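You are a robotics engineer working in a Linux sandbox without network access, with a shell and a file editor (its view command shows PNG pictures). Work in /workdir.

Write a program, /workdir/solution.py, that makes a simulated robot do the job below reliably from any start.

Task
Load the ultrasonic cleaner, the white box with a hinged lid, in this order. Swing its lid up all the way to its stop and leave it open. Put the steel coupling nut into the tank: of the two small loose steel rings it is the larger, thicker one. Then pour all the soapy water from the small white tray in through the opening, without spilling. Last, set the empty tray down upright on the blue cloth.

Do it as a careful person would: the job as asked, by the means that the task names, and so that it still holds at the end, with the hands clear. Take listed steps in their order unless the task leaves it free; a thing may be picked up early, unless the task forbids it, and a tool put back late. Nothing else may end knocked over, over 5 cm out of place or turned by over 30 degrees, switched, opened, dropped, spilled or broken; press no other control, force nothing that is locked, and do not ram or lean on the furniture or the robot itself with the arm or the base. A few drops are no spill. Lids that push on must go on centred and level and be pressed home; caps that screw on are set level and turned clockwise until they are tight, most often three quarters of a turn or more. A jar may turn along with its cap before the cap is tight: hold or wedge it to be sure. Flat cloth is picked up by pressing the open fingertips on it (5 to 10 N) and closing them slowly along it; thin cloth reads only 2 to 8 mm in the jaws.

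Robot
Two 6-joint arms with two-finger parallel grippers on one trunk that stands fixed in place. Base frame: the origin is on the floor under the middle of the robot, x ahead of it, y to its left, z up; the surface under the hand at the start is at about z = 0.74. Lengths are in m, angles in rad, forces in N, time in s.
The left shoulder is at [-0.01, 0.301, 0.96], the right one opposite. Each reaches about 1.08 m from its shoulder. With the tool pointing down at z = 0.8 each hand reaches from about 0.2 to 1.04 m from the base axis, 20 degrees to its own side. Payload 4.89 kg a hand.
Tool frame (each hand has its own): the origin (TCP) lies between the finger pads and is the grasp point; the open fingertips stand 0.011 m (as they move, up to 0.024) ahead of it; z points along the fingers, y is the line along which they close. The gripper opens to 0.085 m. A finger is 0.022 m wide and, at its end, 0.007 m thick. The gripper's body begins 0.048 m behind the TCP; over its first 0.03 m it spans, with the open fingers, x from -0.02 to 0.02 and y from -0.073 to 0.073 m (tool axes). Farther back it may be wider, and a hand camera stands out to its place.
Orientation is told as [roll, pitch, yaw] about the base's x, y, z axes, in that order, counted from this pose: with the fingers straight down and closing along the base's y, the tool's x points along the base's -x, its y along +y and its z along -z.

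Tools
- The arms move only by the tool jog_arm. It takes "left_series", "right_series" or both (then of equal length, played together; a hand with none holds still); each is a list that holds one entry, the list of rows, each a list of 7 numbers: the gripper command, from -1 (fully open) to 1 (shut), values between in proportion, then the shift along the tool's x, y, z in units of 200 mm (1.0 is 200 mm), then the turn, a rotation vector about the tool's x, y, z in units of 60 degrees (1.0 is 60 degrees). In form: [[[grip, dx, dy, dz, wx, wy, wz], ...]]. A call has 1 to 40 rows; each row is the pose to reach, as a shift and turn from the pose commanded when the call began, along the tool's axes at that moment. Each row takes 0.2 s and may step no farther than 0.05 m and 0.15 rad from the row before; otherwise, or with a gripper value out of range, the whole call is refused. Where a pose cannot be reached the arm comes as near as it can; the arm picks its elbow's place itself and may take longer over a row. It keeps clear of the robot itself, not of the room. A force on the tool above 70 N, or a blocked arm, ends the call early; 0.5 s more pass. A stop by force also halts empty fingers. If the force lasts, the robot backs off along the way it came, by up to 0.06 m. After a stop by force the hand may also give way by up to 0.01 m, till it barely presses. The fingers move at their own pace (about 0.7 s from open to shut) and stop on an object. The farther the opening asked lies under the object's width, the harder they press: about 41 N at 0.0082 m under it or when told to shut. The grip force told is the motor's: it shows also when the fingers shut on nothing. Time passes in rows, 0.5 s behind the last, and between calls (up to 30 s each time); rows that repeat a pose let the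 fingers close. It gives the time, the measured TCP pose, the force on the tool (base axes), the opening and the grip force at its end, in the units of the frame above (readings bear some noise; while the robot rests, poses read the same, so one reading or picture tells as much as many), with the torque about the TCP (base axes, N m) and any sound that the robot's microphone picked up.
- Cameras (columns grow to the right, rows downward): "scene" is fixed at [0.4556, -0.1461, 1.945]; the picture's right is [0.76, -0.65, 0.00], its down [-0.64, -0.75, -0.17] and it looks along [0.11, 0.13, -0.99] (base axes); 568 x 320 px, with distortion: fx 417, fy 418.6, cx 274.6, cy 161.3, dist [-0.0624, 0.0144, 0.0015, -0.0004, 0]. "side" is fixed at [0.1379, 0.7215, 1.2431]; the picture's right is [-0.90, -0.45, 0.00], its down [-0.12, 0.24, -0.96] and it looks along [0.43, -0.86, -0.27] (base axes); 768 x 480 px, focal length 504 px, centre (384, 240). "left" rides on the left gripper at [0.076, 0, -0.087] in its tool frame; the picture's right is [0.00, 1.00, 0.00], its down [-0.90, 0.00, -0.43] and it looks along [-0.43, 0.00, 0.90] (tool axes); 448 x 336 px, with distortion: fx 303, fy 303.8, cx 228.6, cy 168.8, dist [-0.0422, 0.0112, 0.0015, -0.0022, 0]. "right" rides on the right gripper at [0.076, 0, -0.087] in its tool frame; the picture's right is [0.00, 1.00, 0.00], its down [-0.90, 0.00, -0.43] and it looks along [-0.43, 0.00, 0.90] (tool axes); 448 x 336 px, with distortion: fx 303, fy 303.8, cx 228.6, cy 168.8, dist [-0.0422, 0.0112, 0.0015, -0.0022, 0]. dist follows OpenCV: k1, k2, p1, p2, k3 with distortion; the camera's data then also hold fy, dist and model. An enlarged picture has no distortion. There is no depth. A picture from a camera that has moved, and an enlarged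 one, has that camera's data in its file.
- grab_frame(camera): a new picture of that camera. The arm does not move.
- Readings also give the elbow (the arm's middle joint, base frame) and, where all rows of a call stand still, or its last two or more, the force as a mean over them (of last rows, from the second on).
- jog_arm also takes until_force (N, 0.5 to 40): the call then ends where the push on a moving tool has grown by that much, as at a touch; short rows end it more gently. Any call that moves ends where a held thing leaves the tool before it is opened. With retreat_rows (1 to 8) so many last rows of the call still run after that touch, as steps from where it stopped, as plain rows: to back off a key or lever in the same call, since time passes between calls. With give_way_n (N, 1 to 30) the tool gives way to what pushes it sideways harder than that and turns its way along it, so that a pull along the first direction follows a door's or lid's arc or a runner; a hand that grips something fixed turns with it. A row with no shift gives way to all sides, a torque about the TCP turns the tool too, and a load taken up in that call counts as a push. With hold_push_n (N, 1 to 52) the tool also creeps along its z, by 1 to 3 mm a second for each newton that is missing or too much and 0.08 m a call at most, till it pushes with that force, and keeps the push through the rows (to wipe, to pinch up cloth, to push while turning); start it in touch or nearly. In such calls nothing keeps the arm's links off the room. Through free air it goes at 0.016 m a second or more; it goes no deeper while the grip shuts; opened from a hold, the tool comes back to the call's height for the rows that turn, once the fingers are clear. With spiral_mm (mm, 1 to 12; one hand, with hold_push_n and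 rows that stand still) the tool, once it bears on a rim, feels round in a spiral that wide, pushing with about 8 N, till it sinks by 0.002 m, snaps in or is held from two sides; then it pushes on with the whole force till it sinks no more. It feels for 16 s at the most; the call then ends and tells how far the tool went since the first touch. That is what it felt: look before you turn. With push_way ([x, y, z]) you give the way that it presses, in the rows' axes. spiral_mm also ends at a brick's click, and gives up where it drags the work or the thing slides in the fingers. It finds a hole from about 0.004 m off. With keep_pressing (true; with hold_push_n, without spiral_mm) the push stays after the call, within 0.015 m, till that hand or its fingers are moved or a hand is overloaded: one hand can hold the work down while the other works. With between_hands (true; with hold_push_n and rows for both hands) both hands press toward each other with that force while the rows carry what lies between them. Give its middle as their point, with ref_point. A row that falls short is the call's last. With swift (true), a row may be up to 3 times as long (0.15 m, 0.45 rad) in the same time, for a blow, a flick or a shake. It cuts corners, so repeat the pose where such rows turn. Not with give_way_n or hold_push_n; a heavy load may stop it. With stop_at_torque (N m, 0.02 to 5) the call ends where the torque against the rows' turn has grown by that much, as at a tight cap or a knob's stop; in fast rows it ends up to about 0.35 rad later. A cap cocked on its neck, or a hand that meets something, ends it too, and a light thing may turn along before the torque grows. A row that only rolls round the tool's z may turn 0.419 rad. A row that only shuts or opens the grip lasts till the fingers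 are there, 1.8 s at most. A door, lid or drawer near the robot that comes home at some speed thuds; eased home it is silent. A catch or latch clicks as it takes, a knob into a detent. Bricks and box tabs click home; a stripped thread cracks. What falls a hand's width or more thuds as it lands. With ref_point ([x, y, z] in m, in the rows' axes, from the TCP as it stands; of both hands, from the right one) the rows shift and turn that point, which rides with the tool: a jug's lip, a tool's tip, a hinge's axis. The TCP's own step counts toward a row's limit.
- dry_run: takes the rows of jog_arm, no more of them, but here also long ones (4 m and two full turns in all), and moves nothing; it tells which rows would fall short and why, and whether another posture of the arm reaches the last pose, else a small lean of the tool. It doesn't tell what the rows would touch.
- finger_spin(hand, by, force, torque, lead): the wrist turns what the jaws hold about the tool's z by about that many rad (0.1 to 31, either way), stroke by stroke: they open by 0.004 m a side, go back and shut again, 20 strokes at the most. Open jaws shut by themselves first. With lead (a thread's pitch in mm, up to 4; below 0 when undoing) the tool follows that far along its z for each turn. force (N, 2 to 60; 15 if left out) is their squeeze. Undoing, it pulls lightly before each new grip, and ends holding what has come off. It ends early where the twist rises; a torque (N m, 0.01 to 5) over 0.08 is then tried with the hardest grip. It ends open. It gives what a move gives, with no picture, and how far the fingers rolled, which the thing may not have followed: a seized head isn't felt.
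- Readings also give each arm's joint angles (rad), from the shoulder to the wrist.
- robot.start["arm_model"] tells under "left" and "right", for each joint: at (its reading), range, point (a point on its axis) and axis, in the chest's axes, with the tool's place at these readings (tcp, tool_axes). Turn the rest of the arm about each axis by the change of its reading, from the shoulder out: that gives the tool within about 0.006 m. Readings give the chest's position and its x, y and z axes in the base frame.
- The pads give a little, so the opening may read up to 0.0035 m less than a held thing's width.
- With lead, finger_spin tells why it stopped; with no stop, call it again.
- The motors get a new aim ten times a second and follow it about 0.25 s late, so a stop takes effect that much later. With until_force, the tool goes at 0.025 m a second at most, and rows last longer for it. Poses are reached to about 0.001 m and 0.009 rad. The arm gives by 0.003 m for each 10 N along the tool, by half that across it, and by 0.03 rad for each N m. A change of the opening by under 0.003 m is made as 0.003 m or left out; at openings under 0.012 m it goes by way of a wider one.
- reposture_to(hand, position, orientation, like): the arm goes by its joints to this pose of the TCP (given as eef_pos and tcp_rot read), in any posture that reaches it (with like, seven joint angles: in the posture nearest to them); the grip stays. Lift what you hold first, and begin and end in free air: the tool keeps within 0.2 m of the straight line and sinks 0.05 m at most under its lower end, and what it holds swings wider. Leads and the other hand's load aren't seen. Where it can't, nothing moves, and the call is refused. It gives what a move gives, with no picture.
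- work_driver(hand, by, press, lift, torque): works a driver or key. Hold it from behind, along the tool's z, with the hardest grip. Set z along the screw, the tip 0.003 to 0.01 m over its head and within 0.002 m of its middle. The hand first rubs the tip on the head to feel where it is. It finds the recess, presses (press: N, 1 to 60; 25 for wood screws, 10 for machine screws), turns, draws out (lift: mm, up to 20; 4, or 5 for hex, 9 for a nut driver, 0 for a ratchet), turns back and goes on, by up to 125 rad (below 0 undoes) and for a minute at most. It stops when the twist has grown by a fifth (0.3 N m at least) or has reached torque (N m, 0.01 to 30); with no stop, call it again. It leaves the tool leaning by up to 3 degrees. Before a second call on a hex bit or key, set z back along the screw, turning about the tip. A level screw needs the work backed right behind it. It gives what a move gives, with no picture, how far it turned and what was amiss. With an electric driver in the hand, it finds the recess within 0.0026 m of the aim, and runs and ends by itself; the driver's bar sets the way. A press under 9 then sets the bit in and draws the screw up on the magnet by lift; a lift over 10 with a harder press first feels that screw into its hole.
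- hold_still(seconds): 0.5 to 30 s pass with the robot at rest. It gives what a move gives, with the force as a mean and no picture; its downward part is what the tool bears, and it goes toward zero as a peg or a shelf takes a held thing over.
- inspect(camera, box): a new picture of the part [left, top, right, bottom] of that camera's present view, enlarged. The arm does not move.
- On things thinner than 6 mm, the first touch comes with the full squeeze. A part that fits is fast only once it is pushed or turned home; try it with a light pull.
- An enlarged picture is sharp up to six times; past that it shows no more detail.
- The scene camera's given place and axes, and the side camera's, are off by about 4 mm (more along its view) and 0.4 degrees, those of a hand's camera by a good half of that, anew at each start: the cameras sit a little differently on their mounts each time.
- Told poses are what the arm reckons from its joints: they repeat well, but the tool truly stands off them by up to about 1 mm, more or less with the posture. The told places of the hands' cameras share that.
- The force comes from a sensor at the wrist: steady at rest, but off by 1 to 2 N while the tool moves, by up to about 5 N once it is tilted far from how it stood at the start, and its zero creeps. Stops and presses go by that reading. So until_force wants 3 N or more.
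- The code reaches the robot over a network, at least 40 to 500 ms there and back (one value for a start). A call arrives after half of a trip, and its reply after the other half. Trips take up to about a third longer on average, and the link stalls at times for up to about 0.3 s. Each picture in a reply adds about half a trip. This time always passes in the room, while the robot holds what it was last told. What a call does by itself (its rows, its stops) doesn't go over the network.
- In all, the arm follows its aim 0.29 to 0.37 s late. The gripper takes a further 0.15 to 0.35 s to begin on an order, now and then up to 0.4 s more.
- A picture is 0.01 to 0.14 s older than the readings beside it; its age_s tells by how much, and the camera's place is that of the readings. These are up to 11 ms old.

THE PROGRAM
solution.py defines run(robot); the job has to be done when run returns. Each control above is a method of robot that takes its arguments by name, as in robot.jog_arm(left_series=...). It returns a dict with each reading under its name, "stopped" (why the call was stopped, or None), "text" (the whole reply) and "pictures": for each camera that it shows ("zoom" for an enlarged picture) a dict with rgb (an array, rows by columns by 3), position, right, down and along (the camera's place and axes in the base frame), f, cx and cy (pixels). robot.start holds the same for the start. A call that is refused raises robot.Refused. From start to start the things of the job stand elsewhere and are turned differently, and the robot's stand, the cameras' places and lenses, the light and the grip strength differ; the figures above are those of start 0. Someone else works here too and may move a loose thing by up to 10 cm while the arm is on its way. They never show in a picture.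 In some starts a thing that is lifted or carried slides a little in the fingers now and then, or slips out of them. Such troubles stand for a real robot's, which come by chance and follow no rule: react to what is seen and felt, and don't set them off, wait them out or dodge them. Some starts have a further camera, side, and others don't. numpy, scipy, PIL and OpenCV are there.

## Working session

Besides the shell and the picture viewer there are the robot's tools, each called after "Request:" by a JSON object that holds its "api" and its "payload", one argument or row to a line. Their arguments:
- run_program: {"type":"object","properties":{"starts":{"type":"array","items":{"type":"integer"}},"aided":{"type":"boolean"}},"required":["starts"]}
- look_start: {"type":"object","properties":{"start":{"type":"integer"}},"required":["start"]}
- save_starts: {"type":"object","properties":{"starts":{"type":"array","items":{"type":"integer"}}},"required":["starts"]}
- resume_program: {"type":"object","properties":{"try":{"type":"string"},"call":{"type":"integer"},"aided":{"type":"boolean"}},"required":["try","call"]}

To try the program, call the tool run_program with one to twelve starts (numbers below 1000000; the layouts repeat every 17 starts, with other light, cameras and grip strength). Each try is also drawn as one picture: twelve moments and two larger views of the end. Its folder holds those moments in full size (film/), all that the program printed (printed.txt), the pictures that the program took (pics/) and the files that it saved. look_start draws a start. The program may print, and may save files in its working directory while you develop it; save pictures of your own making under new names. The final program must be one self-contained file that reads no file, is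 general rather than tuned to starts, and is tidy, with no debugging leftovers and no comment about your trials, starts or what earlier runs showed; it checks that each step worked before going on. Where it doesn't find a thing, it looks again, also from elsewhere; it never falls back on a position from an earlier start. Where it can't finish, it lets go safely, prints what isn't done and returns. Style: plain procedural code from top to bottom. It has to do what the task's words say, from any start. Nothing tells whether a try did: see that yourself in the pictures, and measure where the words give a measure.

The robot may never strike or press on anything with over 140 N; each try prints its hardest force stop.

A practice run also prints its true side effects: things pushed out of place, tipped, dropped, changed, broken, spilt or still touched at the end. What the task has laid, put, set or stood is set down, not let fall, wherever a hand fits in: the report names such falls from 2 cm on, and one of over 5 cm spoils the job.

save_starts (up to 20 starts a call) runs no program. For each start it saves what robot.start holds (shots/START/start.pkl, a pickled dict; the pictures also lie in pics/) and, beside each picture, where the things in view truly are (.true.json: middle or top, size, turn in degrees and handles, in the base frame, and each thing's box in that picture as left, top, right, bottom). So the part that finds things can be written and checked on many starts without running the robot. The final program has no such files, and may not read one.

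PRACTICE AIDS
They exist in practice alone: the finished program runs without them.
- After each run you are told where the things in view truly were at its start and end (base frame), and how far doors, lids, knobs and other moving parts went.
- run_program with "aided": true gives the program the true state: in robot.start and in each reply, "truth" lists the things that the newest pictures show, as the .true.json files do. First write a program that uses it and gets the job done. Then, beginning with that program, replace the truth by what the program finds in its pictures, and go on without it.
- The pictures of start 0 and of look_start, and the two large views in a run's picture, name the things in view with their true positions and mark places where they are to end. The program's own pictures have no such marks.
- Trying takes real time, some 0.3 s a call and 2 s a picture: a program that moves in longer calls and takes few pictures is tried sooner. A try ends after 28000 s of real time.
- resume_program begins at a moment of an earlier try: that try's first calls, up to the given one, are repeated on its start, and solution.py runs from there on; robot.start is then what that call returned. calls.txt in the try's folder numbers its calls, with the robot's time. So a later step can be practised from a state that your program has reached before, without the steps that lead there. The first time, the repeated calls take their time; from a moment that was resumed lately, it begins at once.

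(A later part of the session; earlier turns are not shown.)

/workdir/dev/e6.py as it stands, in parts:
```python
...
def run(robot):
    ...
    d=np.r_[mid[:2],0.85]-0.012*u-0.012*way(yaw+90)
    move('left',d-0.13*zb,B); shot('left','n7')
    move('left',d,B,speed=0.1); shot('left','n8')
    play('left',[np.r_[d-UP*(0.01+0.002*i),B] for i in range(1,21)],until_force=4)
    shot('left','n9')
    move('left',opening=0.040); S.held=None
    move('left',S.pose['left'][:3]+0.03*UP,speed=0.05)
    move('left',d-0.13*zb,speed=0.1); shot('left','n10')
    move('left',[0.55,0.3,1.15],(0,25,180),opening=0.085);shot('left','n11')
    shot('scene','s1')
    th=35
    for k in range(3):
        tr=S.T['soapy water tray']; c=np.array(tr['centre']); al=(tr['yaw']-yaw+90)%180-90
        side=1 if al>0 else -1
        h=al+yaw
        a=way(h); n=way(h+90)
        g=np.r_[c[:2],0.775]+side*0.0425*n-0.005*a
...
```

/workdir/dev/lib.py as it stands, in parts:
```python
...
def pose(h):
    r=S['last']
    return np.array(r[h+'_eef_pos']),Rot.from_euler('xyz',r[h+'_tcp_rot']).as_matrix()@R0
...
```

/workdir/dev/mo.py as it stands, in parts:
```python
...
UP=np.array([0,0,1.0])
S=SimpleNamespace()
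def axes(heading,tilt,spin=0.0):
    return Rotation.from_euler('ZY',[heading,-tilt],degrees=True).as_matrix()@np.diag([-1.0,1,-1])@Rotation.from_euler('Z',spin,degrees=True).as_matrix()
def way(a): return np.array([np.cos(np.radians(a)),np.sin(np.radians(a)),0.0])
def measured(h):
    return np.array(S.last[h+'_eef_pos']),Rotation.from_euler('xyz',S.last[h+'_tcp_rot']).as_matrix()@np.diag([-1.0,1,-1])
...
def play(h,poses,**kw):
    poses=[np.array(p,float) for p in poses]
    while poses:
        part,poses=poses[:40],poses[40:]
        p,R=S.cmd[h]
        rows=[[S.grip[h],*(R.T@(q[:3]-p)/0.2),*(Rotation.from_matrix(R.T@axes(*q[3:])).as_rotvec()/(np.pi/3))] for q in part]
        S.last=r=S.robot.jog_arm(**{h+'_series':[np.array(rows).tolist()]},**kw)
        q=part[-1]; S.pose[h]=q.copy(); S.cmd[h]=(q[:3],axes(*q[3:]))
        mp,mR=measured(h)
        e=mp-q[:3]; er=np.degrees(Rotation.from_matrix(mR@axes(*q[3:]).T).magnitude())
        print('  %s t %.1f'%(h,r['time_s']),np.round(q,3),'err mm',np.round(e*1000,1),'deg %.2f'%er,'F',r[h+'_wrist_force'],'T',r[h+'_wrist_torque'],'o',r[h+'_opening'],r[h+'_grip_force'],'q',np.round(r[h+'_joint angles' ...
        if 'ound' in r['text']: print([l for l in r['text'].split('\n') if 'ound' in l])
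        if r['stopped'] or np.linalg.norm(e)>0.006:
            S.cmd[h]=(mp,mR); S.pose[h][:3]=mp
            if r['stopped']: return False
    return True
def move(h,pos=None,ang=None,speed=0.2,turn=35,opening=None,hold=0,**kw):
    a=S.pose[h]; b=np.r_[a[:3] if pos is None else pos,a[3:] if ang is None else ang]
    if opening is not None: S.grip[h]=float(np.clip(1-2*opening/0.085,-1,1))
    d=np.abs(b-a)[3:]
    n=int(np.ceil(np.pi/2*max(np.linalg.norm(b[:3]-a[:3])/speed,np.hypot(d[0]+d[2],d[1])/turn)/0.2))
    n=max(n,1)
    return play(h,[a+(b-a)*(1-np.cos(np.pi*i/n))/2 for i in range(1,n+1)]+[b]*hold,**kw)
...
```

```bash
cd /workdir; python3 - <<'E'
s=open('dev/mo.py').read()
s=s.replace("S=SimpleNamespace()\n","S=SimpleNamespace()\nimport builtins\ndef print(*a):\n    with open('log.txt','a') as f: builtins.print(*a,file=f)\n")
s=s.replace("""            S.cmd[h]=(mp,mR); S.pose[h][:3]=mp
""","""            S.cmd[h]=(mp,mR); S.pose[h][:3]=mp
            if not r['stopped']: print('SHORT',r['text'])
            S.pose[h][3:]=min(part,key=lambda q:np.linalg.norm(q[:3]-mp)+0.3*Rotation.from_matrix(mR@axes(*q[3:]).T).magnitude())[3:]
""")
open('dev/mo.py','w').write(s)
s=open('dev/e6.py').read()
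s=s.replace("move('left',[0.55,0.3,1.15],(0,25,180),opening=0.085)","move('left',[0.55,0.45,1.2],(10,25,180),opening=0.085)")
open('dev/e6.py','w').write(s)
E
cat dev/mo.py dev/e6.py > solution.py
```

```text
(no output)
```

Request:
{"api": "run_program", "payload": {
  "starts": [4,7,8,9,10,12,13,14],
  "aided": true
}}

```text
start 4: the program ran to its end; ended at 168 s after 75 calls; force stops 0; side effects: none; picture: runs/008_start4/film.png
truly, at the start (base frame, m): ultrasonic cleaner lid middle [0.812, -0.196, 0.867], turned to -0.0 degrees (shut 0.0, open 100.0); coupling nut middle [0.948, 0.042, 0.748], turned -90.0 degrees; ultrasonic cleaner middle [0.821, -0.194, 0.802], turned -92.0 degrees; soapy water tray middle [0.587, -0.149, 0.761], turned 69.0 degrees; wiping cloth middle [0.467, 0.098, 0.741], its own corners [[0.345, 0.224, 0.741], [0.34, -0.015, 0.741], [0.581, -0.022, 0.741], [0.586, 0.217, 0.741]], 100% lying open
truly, at the end (base frame, m): ultrasonic cleaner lid middle [0.945, -0.199, 0.981], turned to 100.0 degrees (shut 0.0, open 100.0); coupling nut middle [0.813, -0.207, 0.789], turned -107.0 degrees; ultrasonic cleaner middle [0.821, -0.194, 0.802], turned -92.0 degrees; soapy water tray middle [0.467, 0.098, 0.762], turned 60.0 degrees; wiping cloth middle [0.467, 0.098, 0.741], its own corners [[0.345, 0.224, 0.741], [0.34, -0.015, 0.741], [0.581, -0.022, 0.741], [0.586, 0.217, 0.741]], 100% lying open; front organiser lid middle [0.747, 0.477, 0.896], turned to -0.0 degrees (shut 0.0, open 100.0); centring ring middle [0.745, 0.425, 0.832], turned 30.0 degrees; second organiser lid middle [0.804, 0.477, 0.896], turned to -0.0 degrees (shut 0.0, open 100.0); blank flange middle [0.802, 0.399, 0.834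], turned 30.0 degrees; marker pen middle [0.705, 0.225, 0.749], turned -82.0 degrees; blank flange middle [0.804, 0.451, 0.834], turned -10.0 degrees; third organiser lid middle [0.861, 0.477, 0.896], turned to -0.0 degrees (shut 0.0, open 100.0); flange clamp jaw middle [0.87, 0.392, 0.836], turned to -0.0 degrees (shut 0.0, open 110.0); lab thermometer middle [0.615, 0.1, 0.745], turned -88.0 degrees; lid middle [0.64, 0.56, 0.829], turned -90.0 degrees; blank flange middle [0.802, 0.503, 0.834], turned -50.0 degrees
truly, parts that move: ultrasonic cleaner lid turns from 0 (shut) to 100 (open) degrees: -0 at the start, -0 to 100 on the way, 100 at the end; ultrasonic cleaner start key slides from 0 (shut) to 2 (open) mm: -0 at the start, -0 to -0 on the way, -0 at the end; lower rod holder bolt turns from 0 (shut) to 360 (open) degrees: 0 at the start, 0 to 0 on the way, 0 at the end; lower rod holder slides from 0 (shut) to 170 (open) mm: 0 at the start, 0 to 0 on the way, 0 at the end; spare valve knob turns from 0 (shut) to 180 (open) degrees: -0 at the start, -0 to -0 on the way, -0 at the end; dewar bail turns from -152 (shut) to 152 (open) degrees: 150.3 at the start, 150.3 to 150.3 on the way, 150.3 at the end; upper rod holder bolt turns from 0 (shut) to 360 (open) degrees: 0 at the start, 0 to 0 on the way, 0 at the end; front organiser lid turns from 0 (shut) to 100 (open) degrees: -0 at the start, -0 to -0 on the way, -0 at the end

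start 7: the program ran to its end; ended at 165 s after 75 calls; force stops 0; side effects: none; picture: runs/008_start7/film.png
truly, at the start (base frame, m): ultrasonic cleaner lid middle [0.812, -0.196, 0.867], turned to -0.0 degrees (shut 0.0, open 100.0); coupling nut middle [0.948, 0.042, 0.748], turned -90.0 degrees; ultrasonic cleaner middle [0.821, -0.194, 0.802], turned -92.0 degrees; soapy water tray middle [0.58, -0.208, 0.761], turned -88.0 degrees; wiping cloth middle [0.467, 0.098, 0.741], its own corners [[0.345, 0.224, 0.741], [0.34, -0.015, 0.741], [0.581, -0.022, 0.741], [0.586, 0.217, 0.741]], 100% lying open
truly, at the end (base frame, m): ultrasonic cleaner lid middle [0.945, -0.199, 0.981], turned to 100.0 degrees (shut 0.0, open 100.0); coupling nut middle [0.813, -0.207, 0.789], turned -107.0 degrees; ultrasonic cleaner middle [0.821, -0.194, 0.802], turned -92.0 degrees; soapy water tray middle [0.467, 0.098, 0.762], turned -10.0 degrees; wiping cloth middle [0.467, 0.098, 0.741], its own corners [[0.345, 0.224, 0.741], [0.34, -0.015, 0.741], [0.581, -0.022, 0.741], [0.586, 0.217, 0.741]], 100% lying open; front organiser lid middle [0.747, 0.477, 0.896], turned to -0.0 degrees (shut 0.0, open 100.0); centring ring middle [0.745, 0.425, 0.832], turned 30.0 degrees; second organiser lid middle [0.804, 0.477, 0.896], turned to -0.0 degrees (shut 0.0, open 100.0); blank flange middle [0.802, 0.399, 0.834], turned 30.0 degrees; marker pen middle [0.705, 0.225, 0.749], turned -82.0 degrees; blank flange middle [0.804, 0.451, 0.834], turned -10.0 degrees; third organiser lid middle [0.861, 0.477, 0.896], turned to -0.0 degrees (shut 0.0, open 100.0); flange clamp jaw middle [0.87, 0.392, 0.836], turned to -0.0 degrees (shut 0.0, open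 110.0); lab thermometer middle [0.615, 0.1, 0.745], turned -88.0 degrees; centring ring middle [0.745, 0.529, 0.832], turned -50.0 degrees; lid middle [0.64, 0.56, 0.829], turned -90.0 degrees
truly, parts that move: ultrasonic cleaner lid turns from 0 (shut) to 100 (open) degrees: -0 at the start, -0 to 100 on the way, 100 at the end; ultrasonic cleaner start key slides from 0 (shut) to 2 (open) mm: -0 at the start, -0 to -0 on the way, -0 at the end; lower rod holder bolt turns from 0 (shut) to 360 (open) degrees: 0 at the start, 0 to 0 on the way, 0 at the end; lower rod holder slides from 0 (shut) to 170 (open) mm: 0 at the start, 0 to 0 on the way, 0 at the end; upper rod holder bolt turns from 0 (shut) to 360 (open) degrees: 0 at the start, 0 to 0 on the way, 0 at the end; spare valve knob turns from 0 (shut) to 180 (open) degrees: -0 at the start, -0 to -0 on the way, -0 at the end; dewar bail turns from -152 (shut) to 152 (open) degrees: 150.3 at the start, 150.3 to 150.3 on the way, 150.3 at the end; front organiser lid turns from 0 (shut) to 100 (open) degrees: -0 at the start, -0 to -0 on the way, -0 at the end

start 8: the program ran to its end; ended at 142 s after 75 calls; force stops 0; side effects: none; picture: runs/008_start8/film.png
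truly, at the start (base frame, m): ultrasonic cleaner lid middle [0.762, -0.246, 0.867], turned to -0.0 degrees (shut 0.0, open 100.0); coupling nut middle [0.898, -0.007, 0.748], turned -90.0 degrees; ultrasonic cleaner middle [0.771, -0.244, 0.802], turned -91.0 degrees; soapy water tray middle [0.543, -0.202, 0.761], turned -148.0 degrees; wiping cloth middle [0.417, 0.048, 0.741], its own corners [[0.294, 0.174, 0.741], [0.29, -0.065, 0.741], [0.531, -0.072, 0.741], [0.536, 0.167, 0.741]], 100% lying open
truly, at the end (base frame, m): ultrasonic cleaner lid middle [0.895, -0.249, 0.981], turned to 100.0 degrees (shut 0.0, open 100.0); coupling nut middle [0.763, -0.257, 0.789], turned -107.0 degrees; ultrasonic cleaner middle [0.771, -0.244, 0.802], turned -91.0 degrees; soapy water tray middle [0.415, 0.048, 0.762], turned -120.0 degrees; wiping cloth middle [0.417, 0.048, 0.741], its own corners [[0.294, 0.174, 0.741], [0.29, -0.065, 0.741], [0.531, -0.072, 0.741], [0.536, 0.167, 0.741]], 100% lying open; front organiser lid middle [0.697, 0.427, 0.896], turned to -0.0 degrees (shut 0.0, open 100.0); second organiser lid middle [0.754, 0.427, 0.896], turned to -0.0 degrees (shut 0.0, open 100.0); blank flange middle [0.752, 0.349, 0.834], turned 30.0 degrees; third organiser lid middle [0.811, 0.427, 0.896], turned to -0.0 degrees (shut 0.0, open 100.0); blank flange middle [0.753, 0.401, 0.834], turned -10.0 degrees; flange clamp middle [0.798, 0.342, 0.836], turned -90.0 degrees; flange clamp jaw middle [0.819, 0.342, 0.836], turned to -0.0 degrees (shut 0.0, open 110.0); lid middle [0.59, 0.51, 0.829], turned -90.0 degrees; blank flange middle [0.751, 0.453, 0.834], turned -50.0 degrees; flange clamp middle [0.796, 0.43, 0.836], turned -90.0 degrees; rear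 organiser lid middle [0.868, 0.427, 0.896], turned to -0.0 degrees (shut 0.0, open 100.0)
truly, parts that move: ultrasonic cleaner lid turns from 0 (shut) to 100 (open) degrees: -0 at the start, -0 to 100 on the way, 100 at the end; front organiser lid turns from 0 (shut) to 100 (open) degrees: -0 at the start, -0 to -0 on the way, -0 at the end; ultrasonic cleaner start key slides from 0 (shut) to 2 (open) mm: -0 at the start, -0 to -0 on the way, -0 at the end; lower rod holder bolt turns from 0 (shut) to 360 (open) degrees: 0 at the start, 0 to 0 on the way, 0 at the end; lower rod holder slides from 0 (shut) to 170 (open) mm: 0 at the start, 0 to 0 on the way, 0 at the end; upper rod holder bolt turns from 0 (shut) to 360 (open) degrees: 0 at the start, 0 to 0 on the way, 0 at the end; spare valve knob turns from 0 (shut) to 180 (open) degrees: -0 at the start, -0 to -0 on the way, -0 at the end; dewar bail turns from -152 (shut) to 152 (open) degrees: 150.3 at the start, 150.3 to 150.3 on the way, 150.3 at the end

start 9: the program ran to its end; ended at 165 s after 75 calls; force stops 0; side effects: none; picture: runs/008_start9/film.png
truly, at the start (base frame, m): ultrasonic cleaner lid middle [0.762, -0.196, 0.867], turned to -0.0 degrees (shut 0.0, open 100.0); coupling nut middle [0.898, 0.042, 0.748], turned -90.0 degrees; ultrasonic cleaner middle [0.771, -0.194, 0.802], turned -92.0 degrees; soapy water tray middle [0.549, -0.213, 0.761], turned 150.0 degrees; wiping cloth middle [0.417, 0.098, 0.741], its own corners [[0.295, 0.224, 0.741], [0.29, -0.015, 0.741], [0.531, -0.022, 0.741], [0.536, 0.217, 0.741]], 100% lying open
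truly, at the end (base frame, m): ultrasonic cleaner lid middle [0.895, -0.199, 0.981], turned to 100.0 degrees (shut 0.0, open 100.0); coupling nut middle [0.763, -0.207, 0.789], turned -107.0 degrees; ultrasonic cleaner middle [0.771, -0.194, 0.802], turned -92.0 degrees; soapy water tray middle [0.423, 0.097, 0.762], turned 169.0 degrees; wiping cloth middle [0.417, 0.098, 0.741], its own corners [[0.295, 0.224, 0.741], [0.29, -0.015, 0.741], [0.531, -0.022, 0.741], [0.536, 0.217, 0.741]], 100% lying open; front organiser lid middle [0.697, 0.477, 0.896], turned to -0.0 degrees (shut 0.0, open 100.0); second organiser lid middle [0.754, 0.477, 0.896], turned to -0.0 degrees (shut 0.0, open 100.0); blank flange middle [0.752, 0.399, 0.834], turned 30.0 degrees; flange clamp middle [0.798, 0.392, 0.836], turned -90.0 degrees; third organiser lid middle [0.811, 0.477, 0.896], turned to -0.0 degrees (shut 0.0, open 100.0); blank flange middle [0.754, 0.451, 0.834], turned -10.0 degrees; marker pen middle [0.655, 0.225, 0.749], turned -82.0 degrees; flange clamp jaw middle [0.82, 0.392, 0.836], turned to -0.0 degrees (shut 0.0, open 110.0); blank flange middle [0.752, 0.503, 0.834], turned -50.0 degrees; flange clamp middle [0.796, 0.48, 0.836], turned -90.0 degrees; rear organiser lid middle [0.868, 0.477, 0.896], turned to -0.0 degrees (shut 0.0, open 100.0)
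truly, parts that move: ultrasonic cleaner lid turns from 0 (shut) to 100 (open) degrees: -0 at the start, -0 to 100 on the way, 100 at the end; ultrasonic cleaner start key slides from 0 (shut) to 2 (open) mm: -0 at the start, -0 to -0 on the way, -0 at the end; lower rod holder bolt turns from 0 (shut) to 360 (open) degrees: 0 at the start, 0 to 0 on the way, 0 at the end; lower rod holder slides from 0 (shut) to 170 (open) mm: 0 at the start, 0 to 0 on the way, 0 at the end; upper rod holder bolt turns from 0 (shut) to 360 (open) degrees: 0 at the start, 0 to 0 on the way, 0 at the end; spare valve knob turns from 0 (shut) to 180 (open) degrees: -0 at the start, -0 to -0 on the way, -0 at the end; dewar bail turns from -152 (shut) to 152 (open) degrees: 150.3 at the start, 150.3 to 150.3 on the way, 150.3 at the end; front organiser lid turns from 0 (shut) to 100 (open) degrees: -0 at the start, -0 to -0 on the way, -0 at the end

start 10: the program ran to its end; ended at 159 s after 75 calls; force stops 0; side effects: none; picture: runs/008_start10/film.png
truly, at the start (base frame, m): ultrasonic cleaner lid middle [0.812, -0.246, 0.867], turned to -0.0 degrees (shut 0.0, open 100.0); coupling nut middle [0.948, -0.008, 0.748], turned -90.0 degrees; ultrasonic cleaner middle [0.821, -0.244, 0.802], turned -92.0 degrees; soapy water tray middle [0.595, -0.287, 0.761], turned -1.0 degrees; wiping cloth middle [0.467, 0.048, 0.741], its own corners [[0.344, 0.174, 0.741], [0.34, -0.065, 0.741], [0.581, -0.072, 0.741], [0.586, 0.167, 0.741]], 100% lying open
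truly, at the end (base frame, m): ultrasonic cleaner lid middle [0.945, -0.249, 0.981], turned to 100.0 degrees (shut 0.0, open 100.0); coupling nut middle [0.862, -0.001, 0.748], turned -61.0 degrees; ultrasonic cleaner middle [0.821, -0.244, 0.802], turned -92.0 degrees; soapy water tray middle [0.467, 0.048, 0.762], turned 60.0 degrees; wiping cloth middle [0.467, 0.048, 0.741], its own corners [[0.344, 0.174, 0.741], [0.34, -0.065, 0.741], [0.581, -0.072, 0.741], [0.586, 0.167, 0.741]], 100% lying open; front organiser lid middle [0.747, 0.427, 0.896], turned to -0.0 degrees (shut 0.0, open 100.0); second organiser lid middle [0.804, 0.427, 0.896], turned to -0.0 degrees (shut 0.0, open 100.0); centring ring middle [0.745, 0.375, 0.832], turned 30.0 degrees; blank flange middle [0.802, 0.349, 0.834], turned 30.0 degrees; third organiser lid middle [0.861, 0.427, 0.896], turned to -0.0 degrees (shut 0.0, open 100.0); blank flange middle [0.804, 0.401, 0.834], turned -10.0 degrees; lid middle [0.64, 0.51, 0.829], turned -90.0 degrees; centring ring middle [0.745, 0.479, 0.832], turned -50.0 degrees; flange clamp jaw middle [0.87, 0.342, 0.836], turned to -0.0 degrees (shut 0.0, open 110.0); marker pen middle [0.705, 0.175, 0.749], turned -82.0 degrees; blank flange middle [0.802, 0.453, 0.834], turned -50.0 degrees
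truly, parts that move: ultrasonic cleaner lid turns from 0 (shut) to 100 (open) degrees: -0 at the start, -0 to 100 on the way, 100 at the end; ultrasonic cleaner start key slides from 0 (shut) to 2 (open) mm: -0 at the start, -0 to -0 on the way, -0 at the end; lower rod holder bolt turns from 0 (shut) to 360 (open) degrees: 0 at the start, 0 to 0 on the way, 0 at the end; lower rod holder slides from 0 (shut) to 170 (open) mm: 0 at the start, 0 to 0 on the way, 0 at the end; upper rod holder bolt turns from 0 (shut) to 360 (open) degrees: 0 at the start, 0 to 0 on the way, 0 at the end; spare valve knob turns from 0 (shut) to 180 (open) degrees: -0 at the start, -0 to -0 on the way, -0 at the end; dewar bail turns from -152 (shut) to 152 (open) degrees: 150.3 at the start, 150.3 to 150.3 on the way, 150.3 at the end; front organiser lid turns from 0 (shut) to 100 (open) degrees: -0 at the start, -0 to -0 on the way, -0 at the end

start 12: the program ran to its end; ended at 165 s after 75 calls; force stops 0; side effects: none; picture: runs/008_start12/film.png
truly, at the start (base frame, m): ultrasonic cleaner lid middle [0.812, -0.196, 0.867], turned to -0.0 degrees (shut 0.0, open 100.0); coupling nut middle [0.948, 0.042, 0.748], turned -90.0 degrees; ultrasonic cleaner middle [0.821, -0.194, 0.802], turned -92.0 degrees; soapy water tray middle [0.61, -0.224, 0.761], turned -96.0 degrees; wiping cloth middle [0.467, 0.098, 0.741], its own corners [[0.345, 0.224, 0.741], [0.34, -0.015, 0.741], [0.581, -0.022, 0.741], [0.586, 0.217, 0.741]], 100% lying open
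truly, at the end (base frame, m): ultrasonic cleaner lid middle [0.945, -0.199, 0.981], turned to 100.0 degrees (shut 0.0, open 100.0); coupling nut middle [0.812, -0.207, 0.789], turned -100.0 degrees; ultrasonic cleaner middle [0.821, -0.194, 0.802], turned -92.0 degrees; soapy water tray middle [0.465, 0.097, 0.762], turned -120.0 degrees; wiping cloth middle [0.467, 0.098, 0.741], its own corners [[0.345, 0.223, 0.741], [0.34, -0.015, 0.741], [0.581, -0.022, 0.741], [0.586, 0.217, 0.741]], 100% lying open; front organiser lid middle [0.747, 0.477, 0.896], turned to -0.0 degrees (shut 0.0, open 100.0); centring ring middle [0.745, 0.425, 0.832], turned 30.0 degrees; second organiser lid middle [0.804, 0.477, 0.896], turned to -0.0 degrees (shut 0.0, open 100.0); blank flange middle [0.802, 0.399, 0.834], turned 30.0 degrees; marker pen middle [0.705, 0.225, 0.749], turned -82.0 degrees; blank flange middle [0.804, 0.451, 0.834], turned -10.0 degrees; third organiser lid middle [0.861, 0.477, 0.896], turned to -0.0 degrees (shut 0.0, open 100.0); flange clamp jaw middle [0.87, 0.392, 0.836], turned to -0.0 degrees (shut 0.0, open 110.0); lab thermometer middle [0.615, 0.1, 0.745], turned -88.0 degrees; centring ring middle [0.745, 0.529, 0.832], turned -50.0 degrees; lid middle [0.64, 0.56, 0.829], turned -90.0 degrees
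truly, parts that move: ultrasonic cleaner lid turns from 0 (shut) to 100 (open) degrees: -0 at the start, -0 to 100 on the way, 100 at the end; ultrasonic cleaner start key slides from 0 (shut) to 2 (open) mm: -0 at the start, -0 to -0 on the way, -0 at the end; lower rod holder bolt turns from 0 (shut) to 360 (open) degrees: 0 at the start, 0 to 0 on the way, 0 at the end; lower rod holder slides from 0 (shut) to 170 (open) mm: 0 at the start, 0 to 0 on the way, 0 at the end; upper rod holder bolt turns from 0 (shut) to 360 (open) degrees: 0 at the start, 0 to 0 on the way, 0 at the end; spare valve knob turns from 0 (shut) to 180 (open) degrees: -0 at the start, -0 to -0 on the way, -0 at the end; dewar bail turns from -152 (shut) to 152 (open) degrees: 150.3 at the start, 150.3 to 150.3 on the way, 150.3 at the end; front organiser lid turns from 0 (shut) to 100 (open) degrees: -0 at the start, -0 to -0 on the way, -0 at the end

start 13: the program ran to its end; ended at 163 s after 75 calls; force stops 0; side effects: none; picture: runs/008_start13/film.png
truly, at the start (base frame, m): ultrasonic cleaner lid middle [0.762, -0.246, 0.867], turned to -0.0 degrees (shut 0.0, open 100.0); coupling nut middle [0.898, -0.008, 0.748], turned -90.0 degrees; ultrasonic cleaner middle [0.771, -0.244, 0.802], turned -92.0 degrees; soapy water tray middle [0.537, -0.238, 0.761], turned 144.0 degrees; wiping cloth middle [0.417, 0.048, 0.741], its own corners [[0.294, 0.174, 0.741], [0.29, -0.065, 0.741], [0.531, -0.072, 0.741], [0.536, 0.167, 0.741]], 100% lying open
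truly, at the end (base frame, m): ultrasonic cleaner lid middle [0.895, -0.249, 0.981], turned to 100.0 degrees (shut 0.0, open 100.0); coupling nut middle [0.763, -0.258, 0.789], turned -107.0 degrees; ultrasonic cleaner middle [0.771, -0.244, 0.802], turned -92.0 degrees; soapy water tray middle [0.417, 0.048, 0.762], turned 169.0 degrees; wiping cloth middle [0.417, 0.048, 0.741], its own corners [[0.294, 0.174, 0.741], [0.29, -0.065, 0.741], [0.531, -0.072, 0.741], [0.536, 0.167, 0.741]], 100% lying open; front organiser lid middle [0.697, 0.427, 0.896], turned to -0.0 degrees (shut 0.0, open 100.0); second organiser lid middle [0.754, 0.427, 0.896], turned to -0.0 degrees (shut 0.0, open 100.0); blank flange middle [0.752, 0.349, 0.834], turned 30.0 degrees; third organiser lid middle [0.811, 0.427, 0.896], turned to -0.0 degrees (shut 0.0, open 100.0); blank flange middle [0.754, 0.401, 0.834], turned -10.0 degrees; flange clamp middle [0.798, 0.342, 0.836], turned -90.0 degrees; flange clamp jaw middle [0.82, 0.342, 0.836], turned to -0.0 degrees (shut 0.0, open 110.0); lid middle [0.59, 0.51, 0.829], turned -90.0 degrees; blank flange middle [0.752, 0.453, 0.834], turned -50.0 degrees; flange clamp middle [0.796, 0.43, 0.836], turned -90.0 degrees; rear organiser lid middle [0.868, 0.427, 0.896], turned to -0.0 degrees (shut 0.0, open 100.0)
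truly, parts that move: ultrasonic cleaner lid turns from 0 (shut) to 100 (open) degrees: -0 at the start, -0 to 100 on the way, 100 at the end; front organiser lid turns from 0 (shut) to 100 (open) degrees: -0 at the start, -0 to -0 on the way, -0 at the end; ultrasonic cleaner start key slides from 0 (shut) to 2 (open) mm: -0 at the start, -0 to -0 on the way, -0 at the end; lower rod holder bolt turns from 0 (shut) to 360 (open) degrees: 0 at the start, 0 to 0 on the way, 0 at the end; lower rod holder slides from 0 (shut) to 170 (open) mm: 0 at the start, 0 to 0 on the way, 0 at the end; upper rod holder bolt turns from 0 (shut) to 360 (open) degrees: 0 at the start, 0 to 0 on the way, 0 at the end; spare valve knob turns from 0 (shut) to 180 (open) degrees: -0 at the start, -0 to -0 on the way, -0 at the end; dewar bail turns from -152 (shut) to 152 (open) degrees: 150.3 at the start, 150.3 to 150.3 on the way, 150.3 at the end

start 14: the program ran to its end; ended at 161 s after 75 calls; force stops 0; side effects: none; picture: runs/008_start14/film.png
truly, at the start (base frame, m): ultrasonic cleaner lid middle [0.812, -0.246, 0.867], turned to -0.0 degrees (shut 0.0, open 100.0); coupling nut middle [0.948, -0.008, 0.748], turned -90.0 degrees; ultrasonic cleaner middle [0.821, -0.244, 0.802], turned -92.0 degrees; soapy water tray middle [0.618, -0.195, 0.761], turned -94.0 degrees; wiping cloth middle [0.467, 0.048, 0.741], its own corners [[0.344, 0.174, 0.741], [0.34, -0.065, 0.741], [0.581, -0.072, 0.741], [0.586, 0.167, 0.741]], 100% lying open
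truly, at the end (base frame, m): ultrasonic cleaner lid middle [0.945, -0.249, 0.981], turned to 100.0 degrees (shut 0.0, open 100.0); coupling nut middle [0.813, -0.256, 0.789], turned -107.0 degrees; ultrasonic cleaner middle [0.821, -0.244, 0.802], turned -92.0 degrees; soapy water tray middle [0.468, 0.049, 0.762], turned -120.0 degrees; wiping cloth middle [0.467, 0.048, 0.741], its own corners [[0.344, 0.174, 0.741], [0.34, -0.065, 0.741], [0.581, -0.072, 0.741], [0.586, 0.167, 0.741]], 100% lying open; front organiser lid middle [0.747, 0.427, 0.896], turned to -0.0 degrees (shut 0.0, open 100.0); second organiser lid middle [0.804, 0.427, 0.896], turned to -0.0 degrees (shut 0.0, open 100.0); centring ring middle [0.745, 0.375, 0.832], turned 30.0 degrees; blank flange middle [0.802, 0.349, 0.834], turned 30.0 degrees; third organiser lid middle [0.861, 0.427, 0.896], turned to -0.0 degrees (shut 0.0, open 100.0); blank flange middle [0.804, 0.401, 0.834], turned -10.0 degrees; lid middle [0.64, 0.51, 0.829], turned -90.0 degrees; centring ring middle [0.745, 0.479, 0.832], turned -50.0 degrees; blank flange middle [0.802, 0.453, 0.834], turned -50.0 degrees; flange clamp jaw middle [0.87, 0.342, 0.836], turned to -0.0 degrees (shut 0.0, open 110.0); marker pen middle [0.705, 0.175, 0.749], turned -82.0 degrees
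truly, parts that move: ultrasonic cleaner lid turns from 0 (shut) to 100 (open) degrees: -0 at the start, -0 to 100 on the way, 100 at the end; ultrasonic cleaner start key slides from 0 (shut) to 2 (open) mm: -0 at the start, -0 to -0 on the way, -0 at the end; lower rod holder bolt turns from 0 (shut) to 360 (open) degrees: 0 at the start, 0 to 0 on the way, 0 at the end; lower rod holder slides from 0 (shut) to 170 (open) mm: 0 at the start, 0 to 0 on the way, 0 at the end; spare valve knob turns from 0 (shut) to 180 (open) degrees: -0 at the start, -0 to -0 on the way, -0 at the end; dewar bail turns from -152 (shut) to 152 (open) degrees: 150.3 at the start, 150.3 to 150.3 on the way, 150.3 at the end; upper rod holder bolt turns from 0 (shut) to 360 (open) degrees: 0 at the start, 0 to 0 on the way, 0 at the end; front organiser lid turns from 0 (shut) to 100 (open) degrees: -0 at the start, -0 to -0 on the way, -0 at the end
```

```bash
cd /workdir; cat > dev/ev.py <<'E'
import sys,re,numpy as np
for d in sys.argv[1:]:
    print('==',d); prev=None
    for l in open(d+'/log.txt'):
        if l.startswith('INHAND'):
            v=np.array(re.search(r'\[(.*)\]',l).group(1).split(),float)
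            if prev is not None and l.split()[1] not in('n5','t4') and np.linalg.norm(v-prev)>2.2: print('  slide',prev,l.strip())
            prev=v
        elif re.search('MOVED|SHORT|ound',l) or ('stopped' in l and 'as was asked' not in l): print(' ',l.strip()[:330])
E
python3 dev/ev.py runs/008*
```

```text
== runs/008_start10
  left t 53.9 [  0.86  -0.     0.95  -5.    25.   180.  ] err mm [-0.6 -0.2 -0.3] deg 0.11 F [0.6, 0.4, -0.1] T [-0.01, 0.05, -0.05] o 0.0 30.4 q [ 0.37  0.88  0.    0.95  2.25  1.69 -2.89] stopped in row 11 (left hand): the held thing left the tool; the commanded pose is now the measured one
  slide [-4.9  0.7 20. ] INHAND n6 [-82.5   0.6 183.8] -61.0 180 0.0
  slide [-82.5   0.6 183.8] INHAND n7 [ -84.7 -255.2  203.6] -61.0 180 0.0
  slide [ -84.7 -255.2  203.6] INHAND n8 [ -84.7 -255.5   74.3] -61.0 180 0.0
  slide [ -84.7 -255.5   74.3] INHAND n9 [ -65.6 -255.3   36.8] -61.0 180 0.0
  SHORT time_s: 78.1
== runs/008_start12
  SHORT time_s: 81.2
== runs/008_start13
  SHORT time_s: 82.0
== runs/008_start14
  SHORT time_s: 79.8
== runs/008_start4
  SHORT time_s: 82.9
== runs/008_start7
  SHORT time_s: 80.7
== runs/008_start8
  SHORT time_s: 69.9
== runs/008_start9
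  SHORT time_s: 82.1
  slide [ 1.4 42.3 15.3] INHAND p105 [-4.2 42.1 17.1] -92.0 103 0.0028
```

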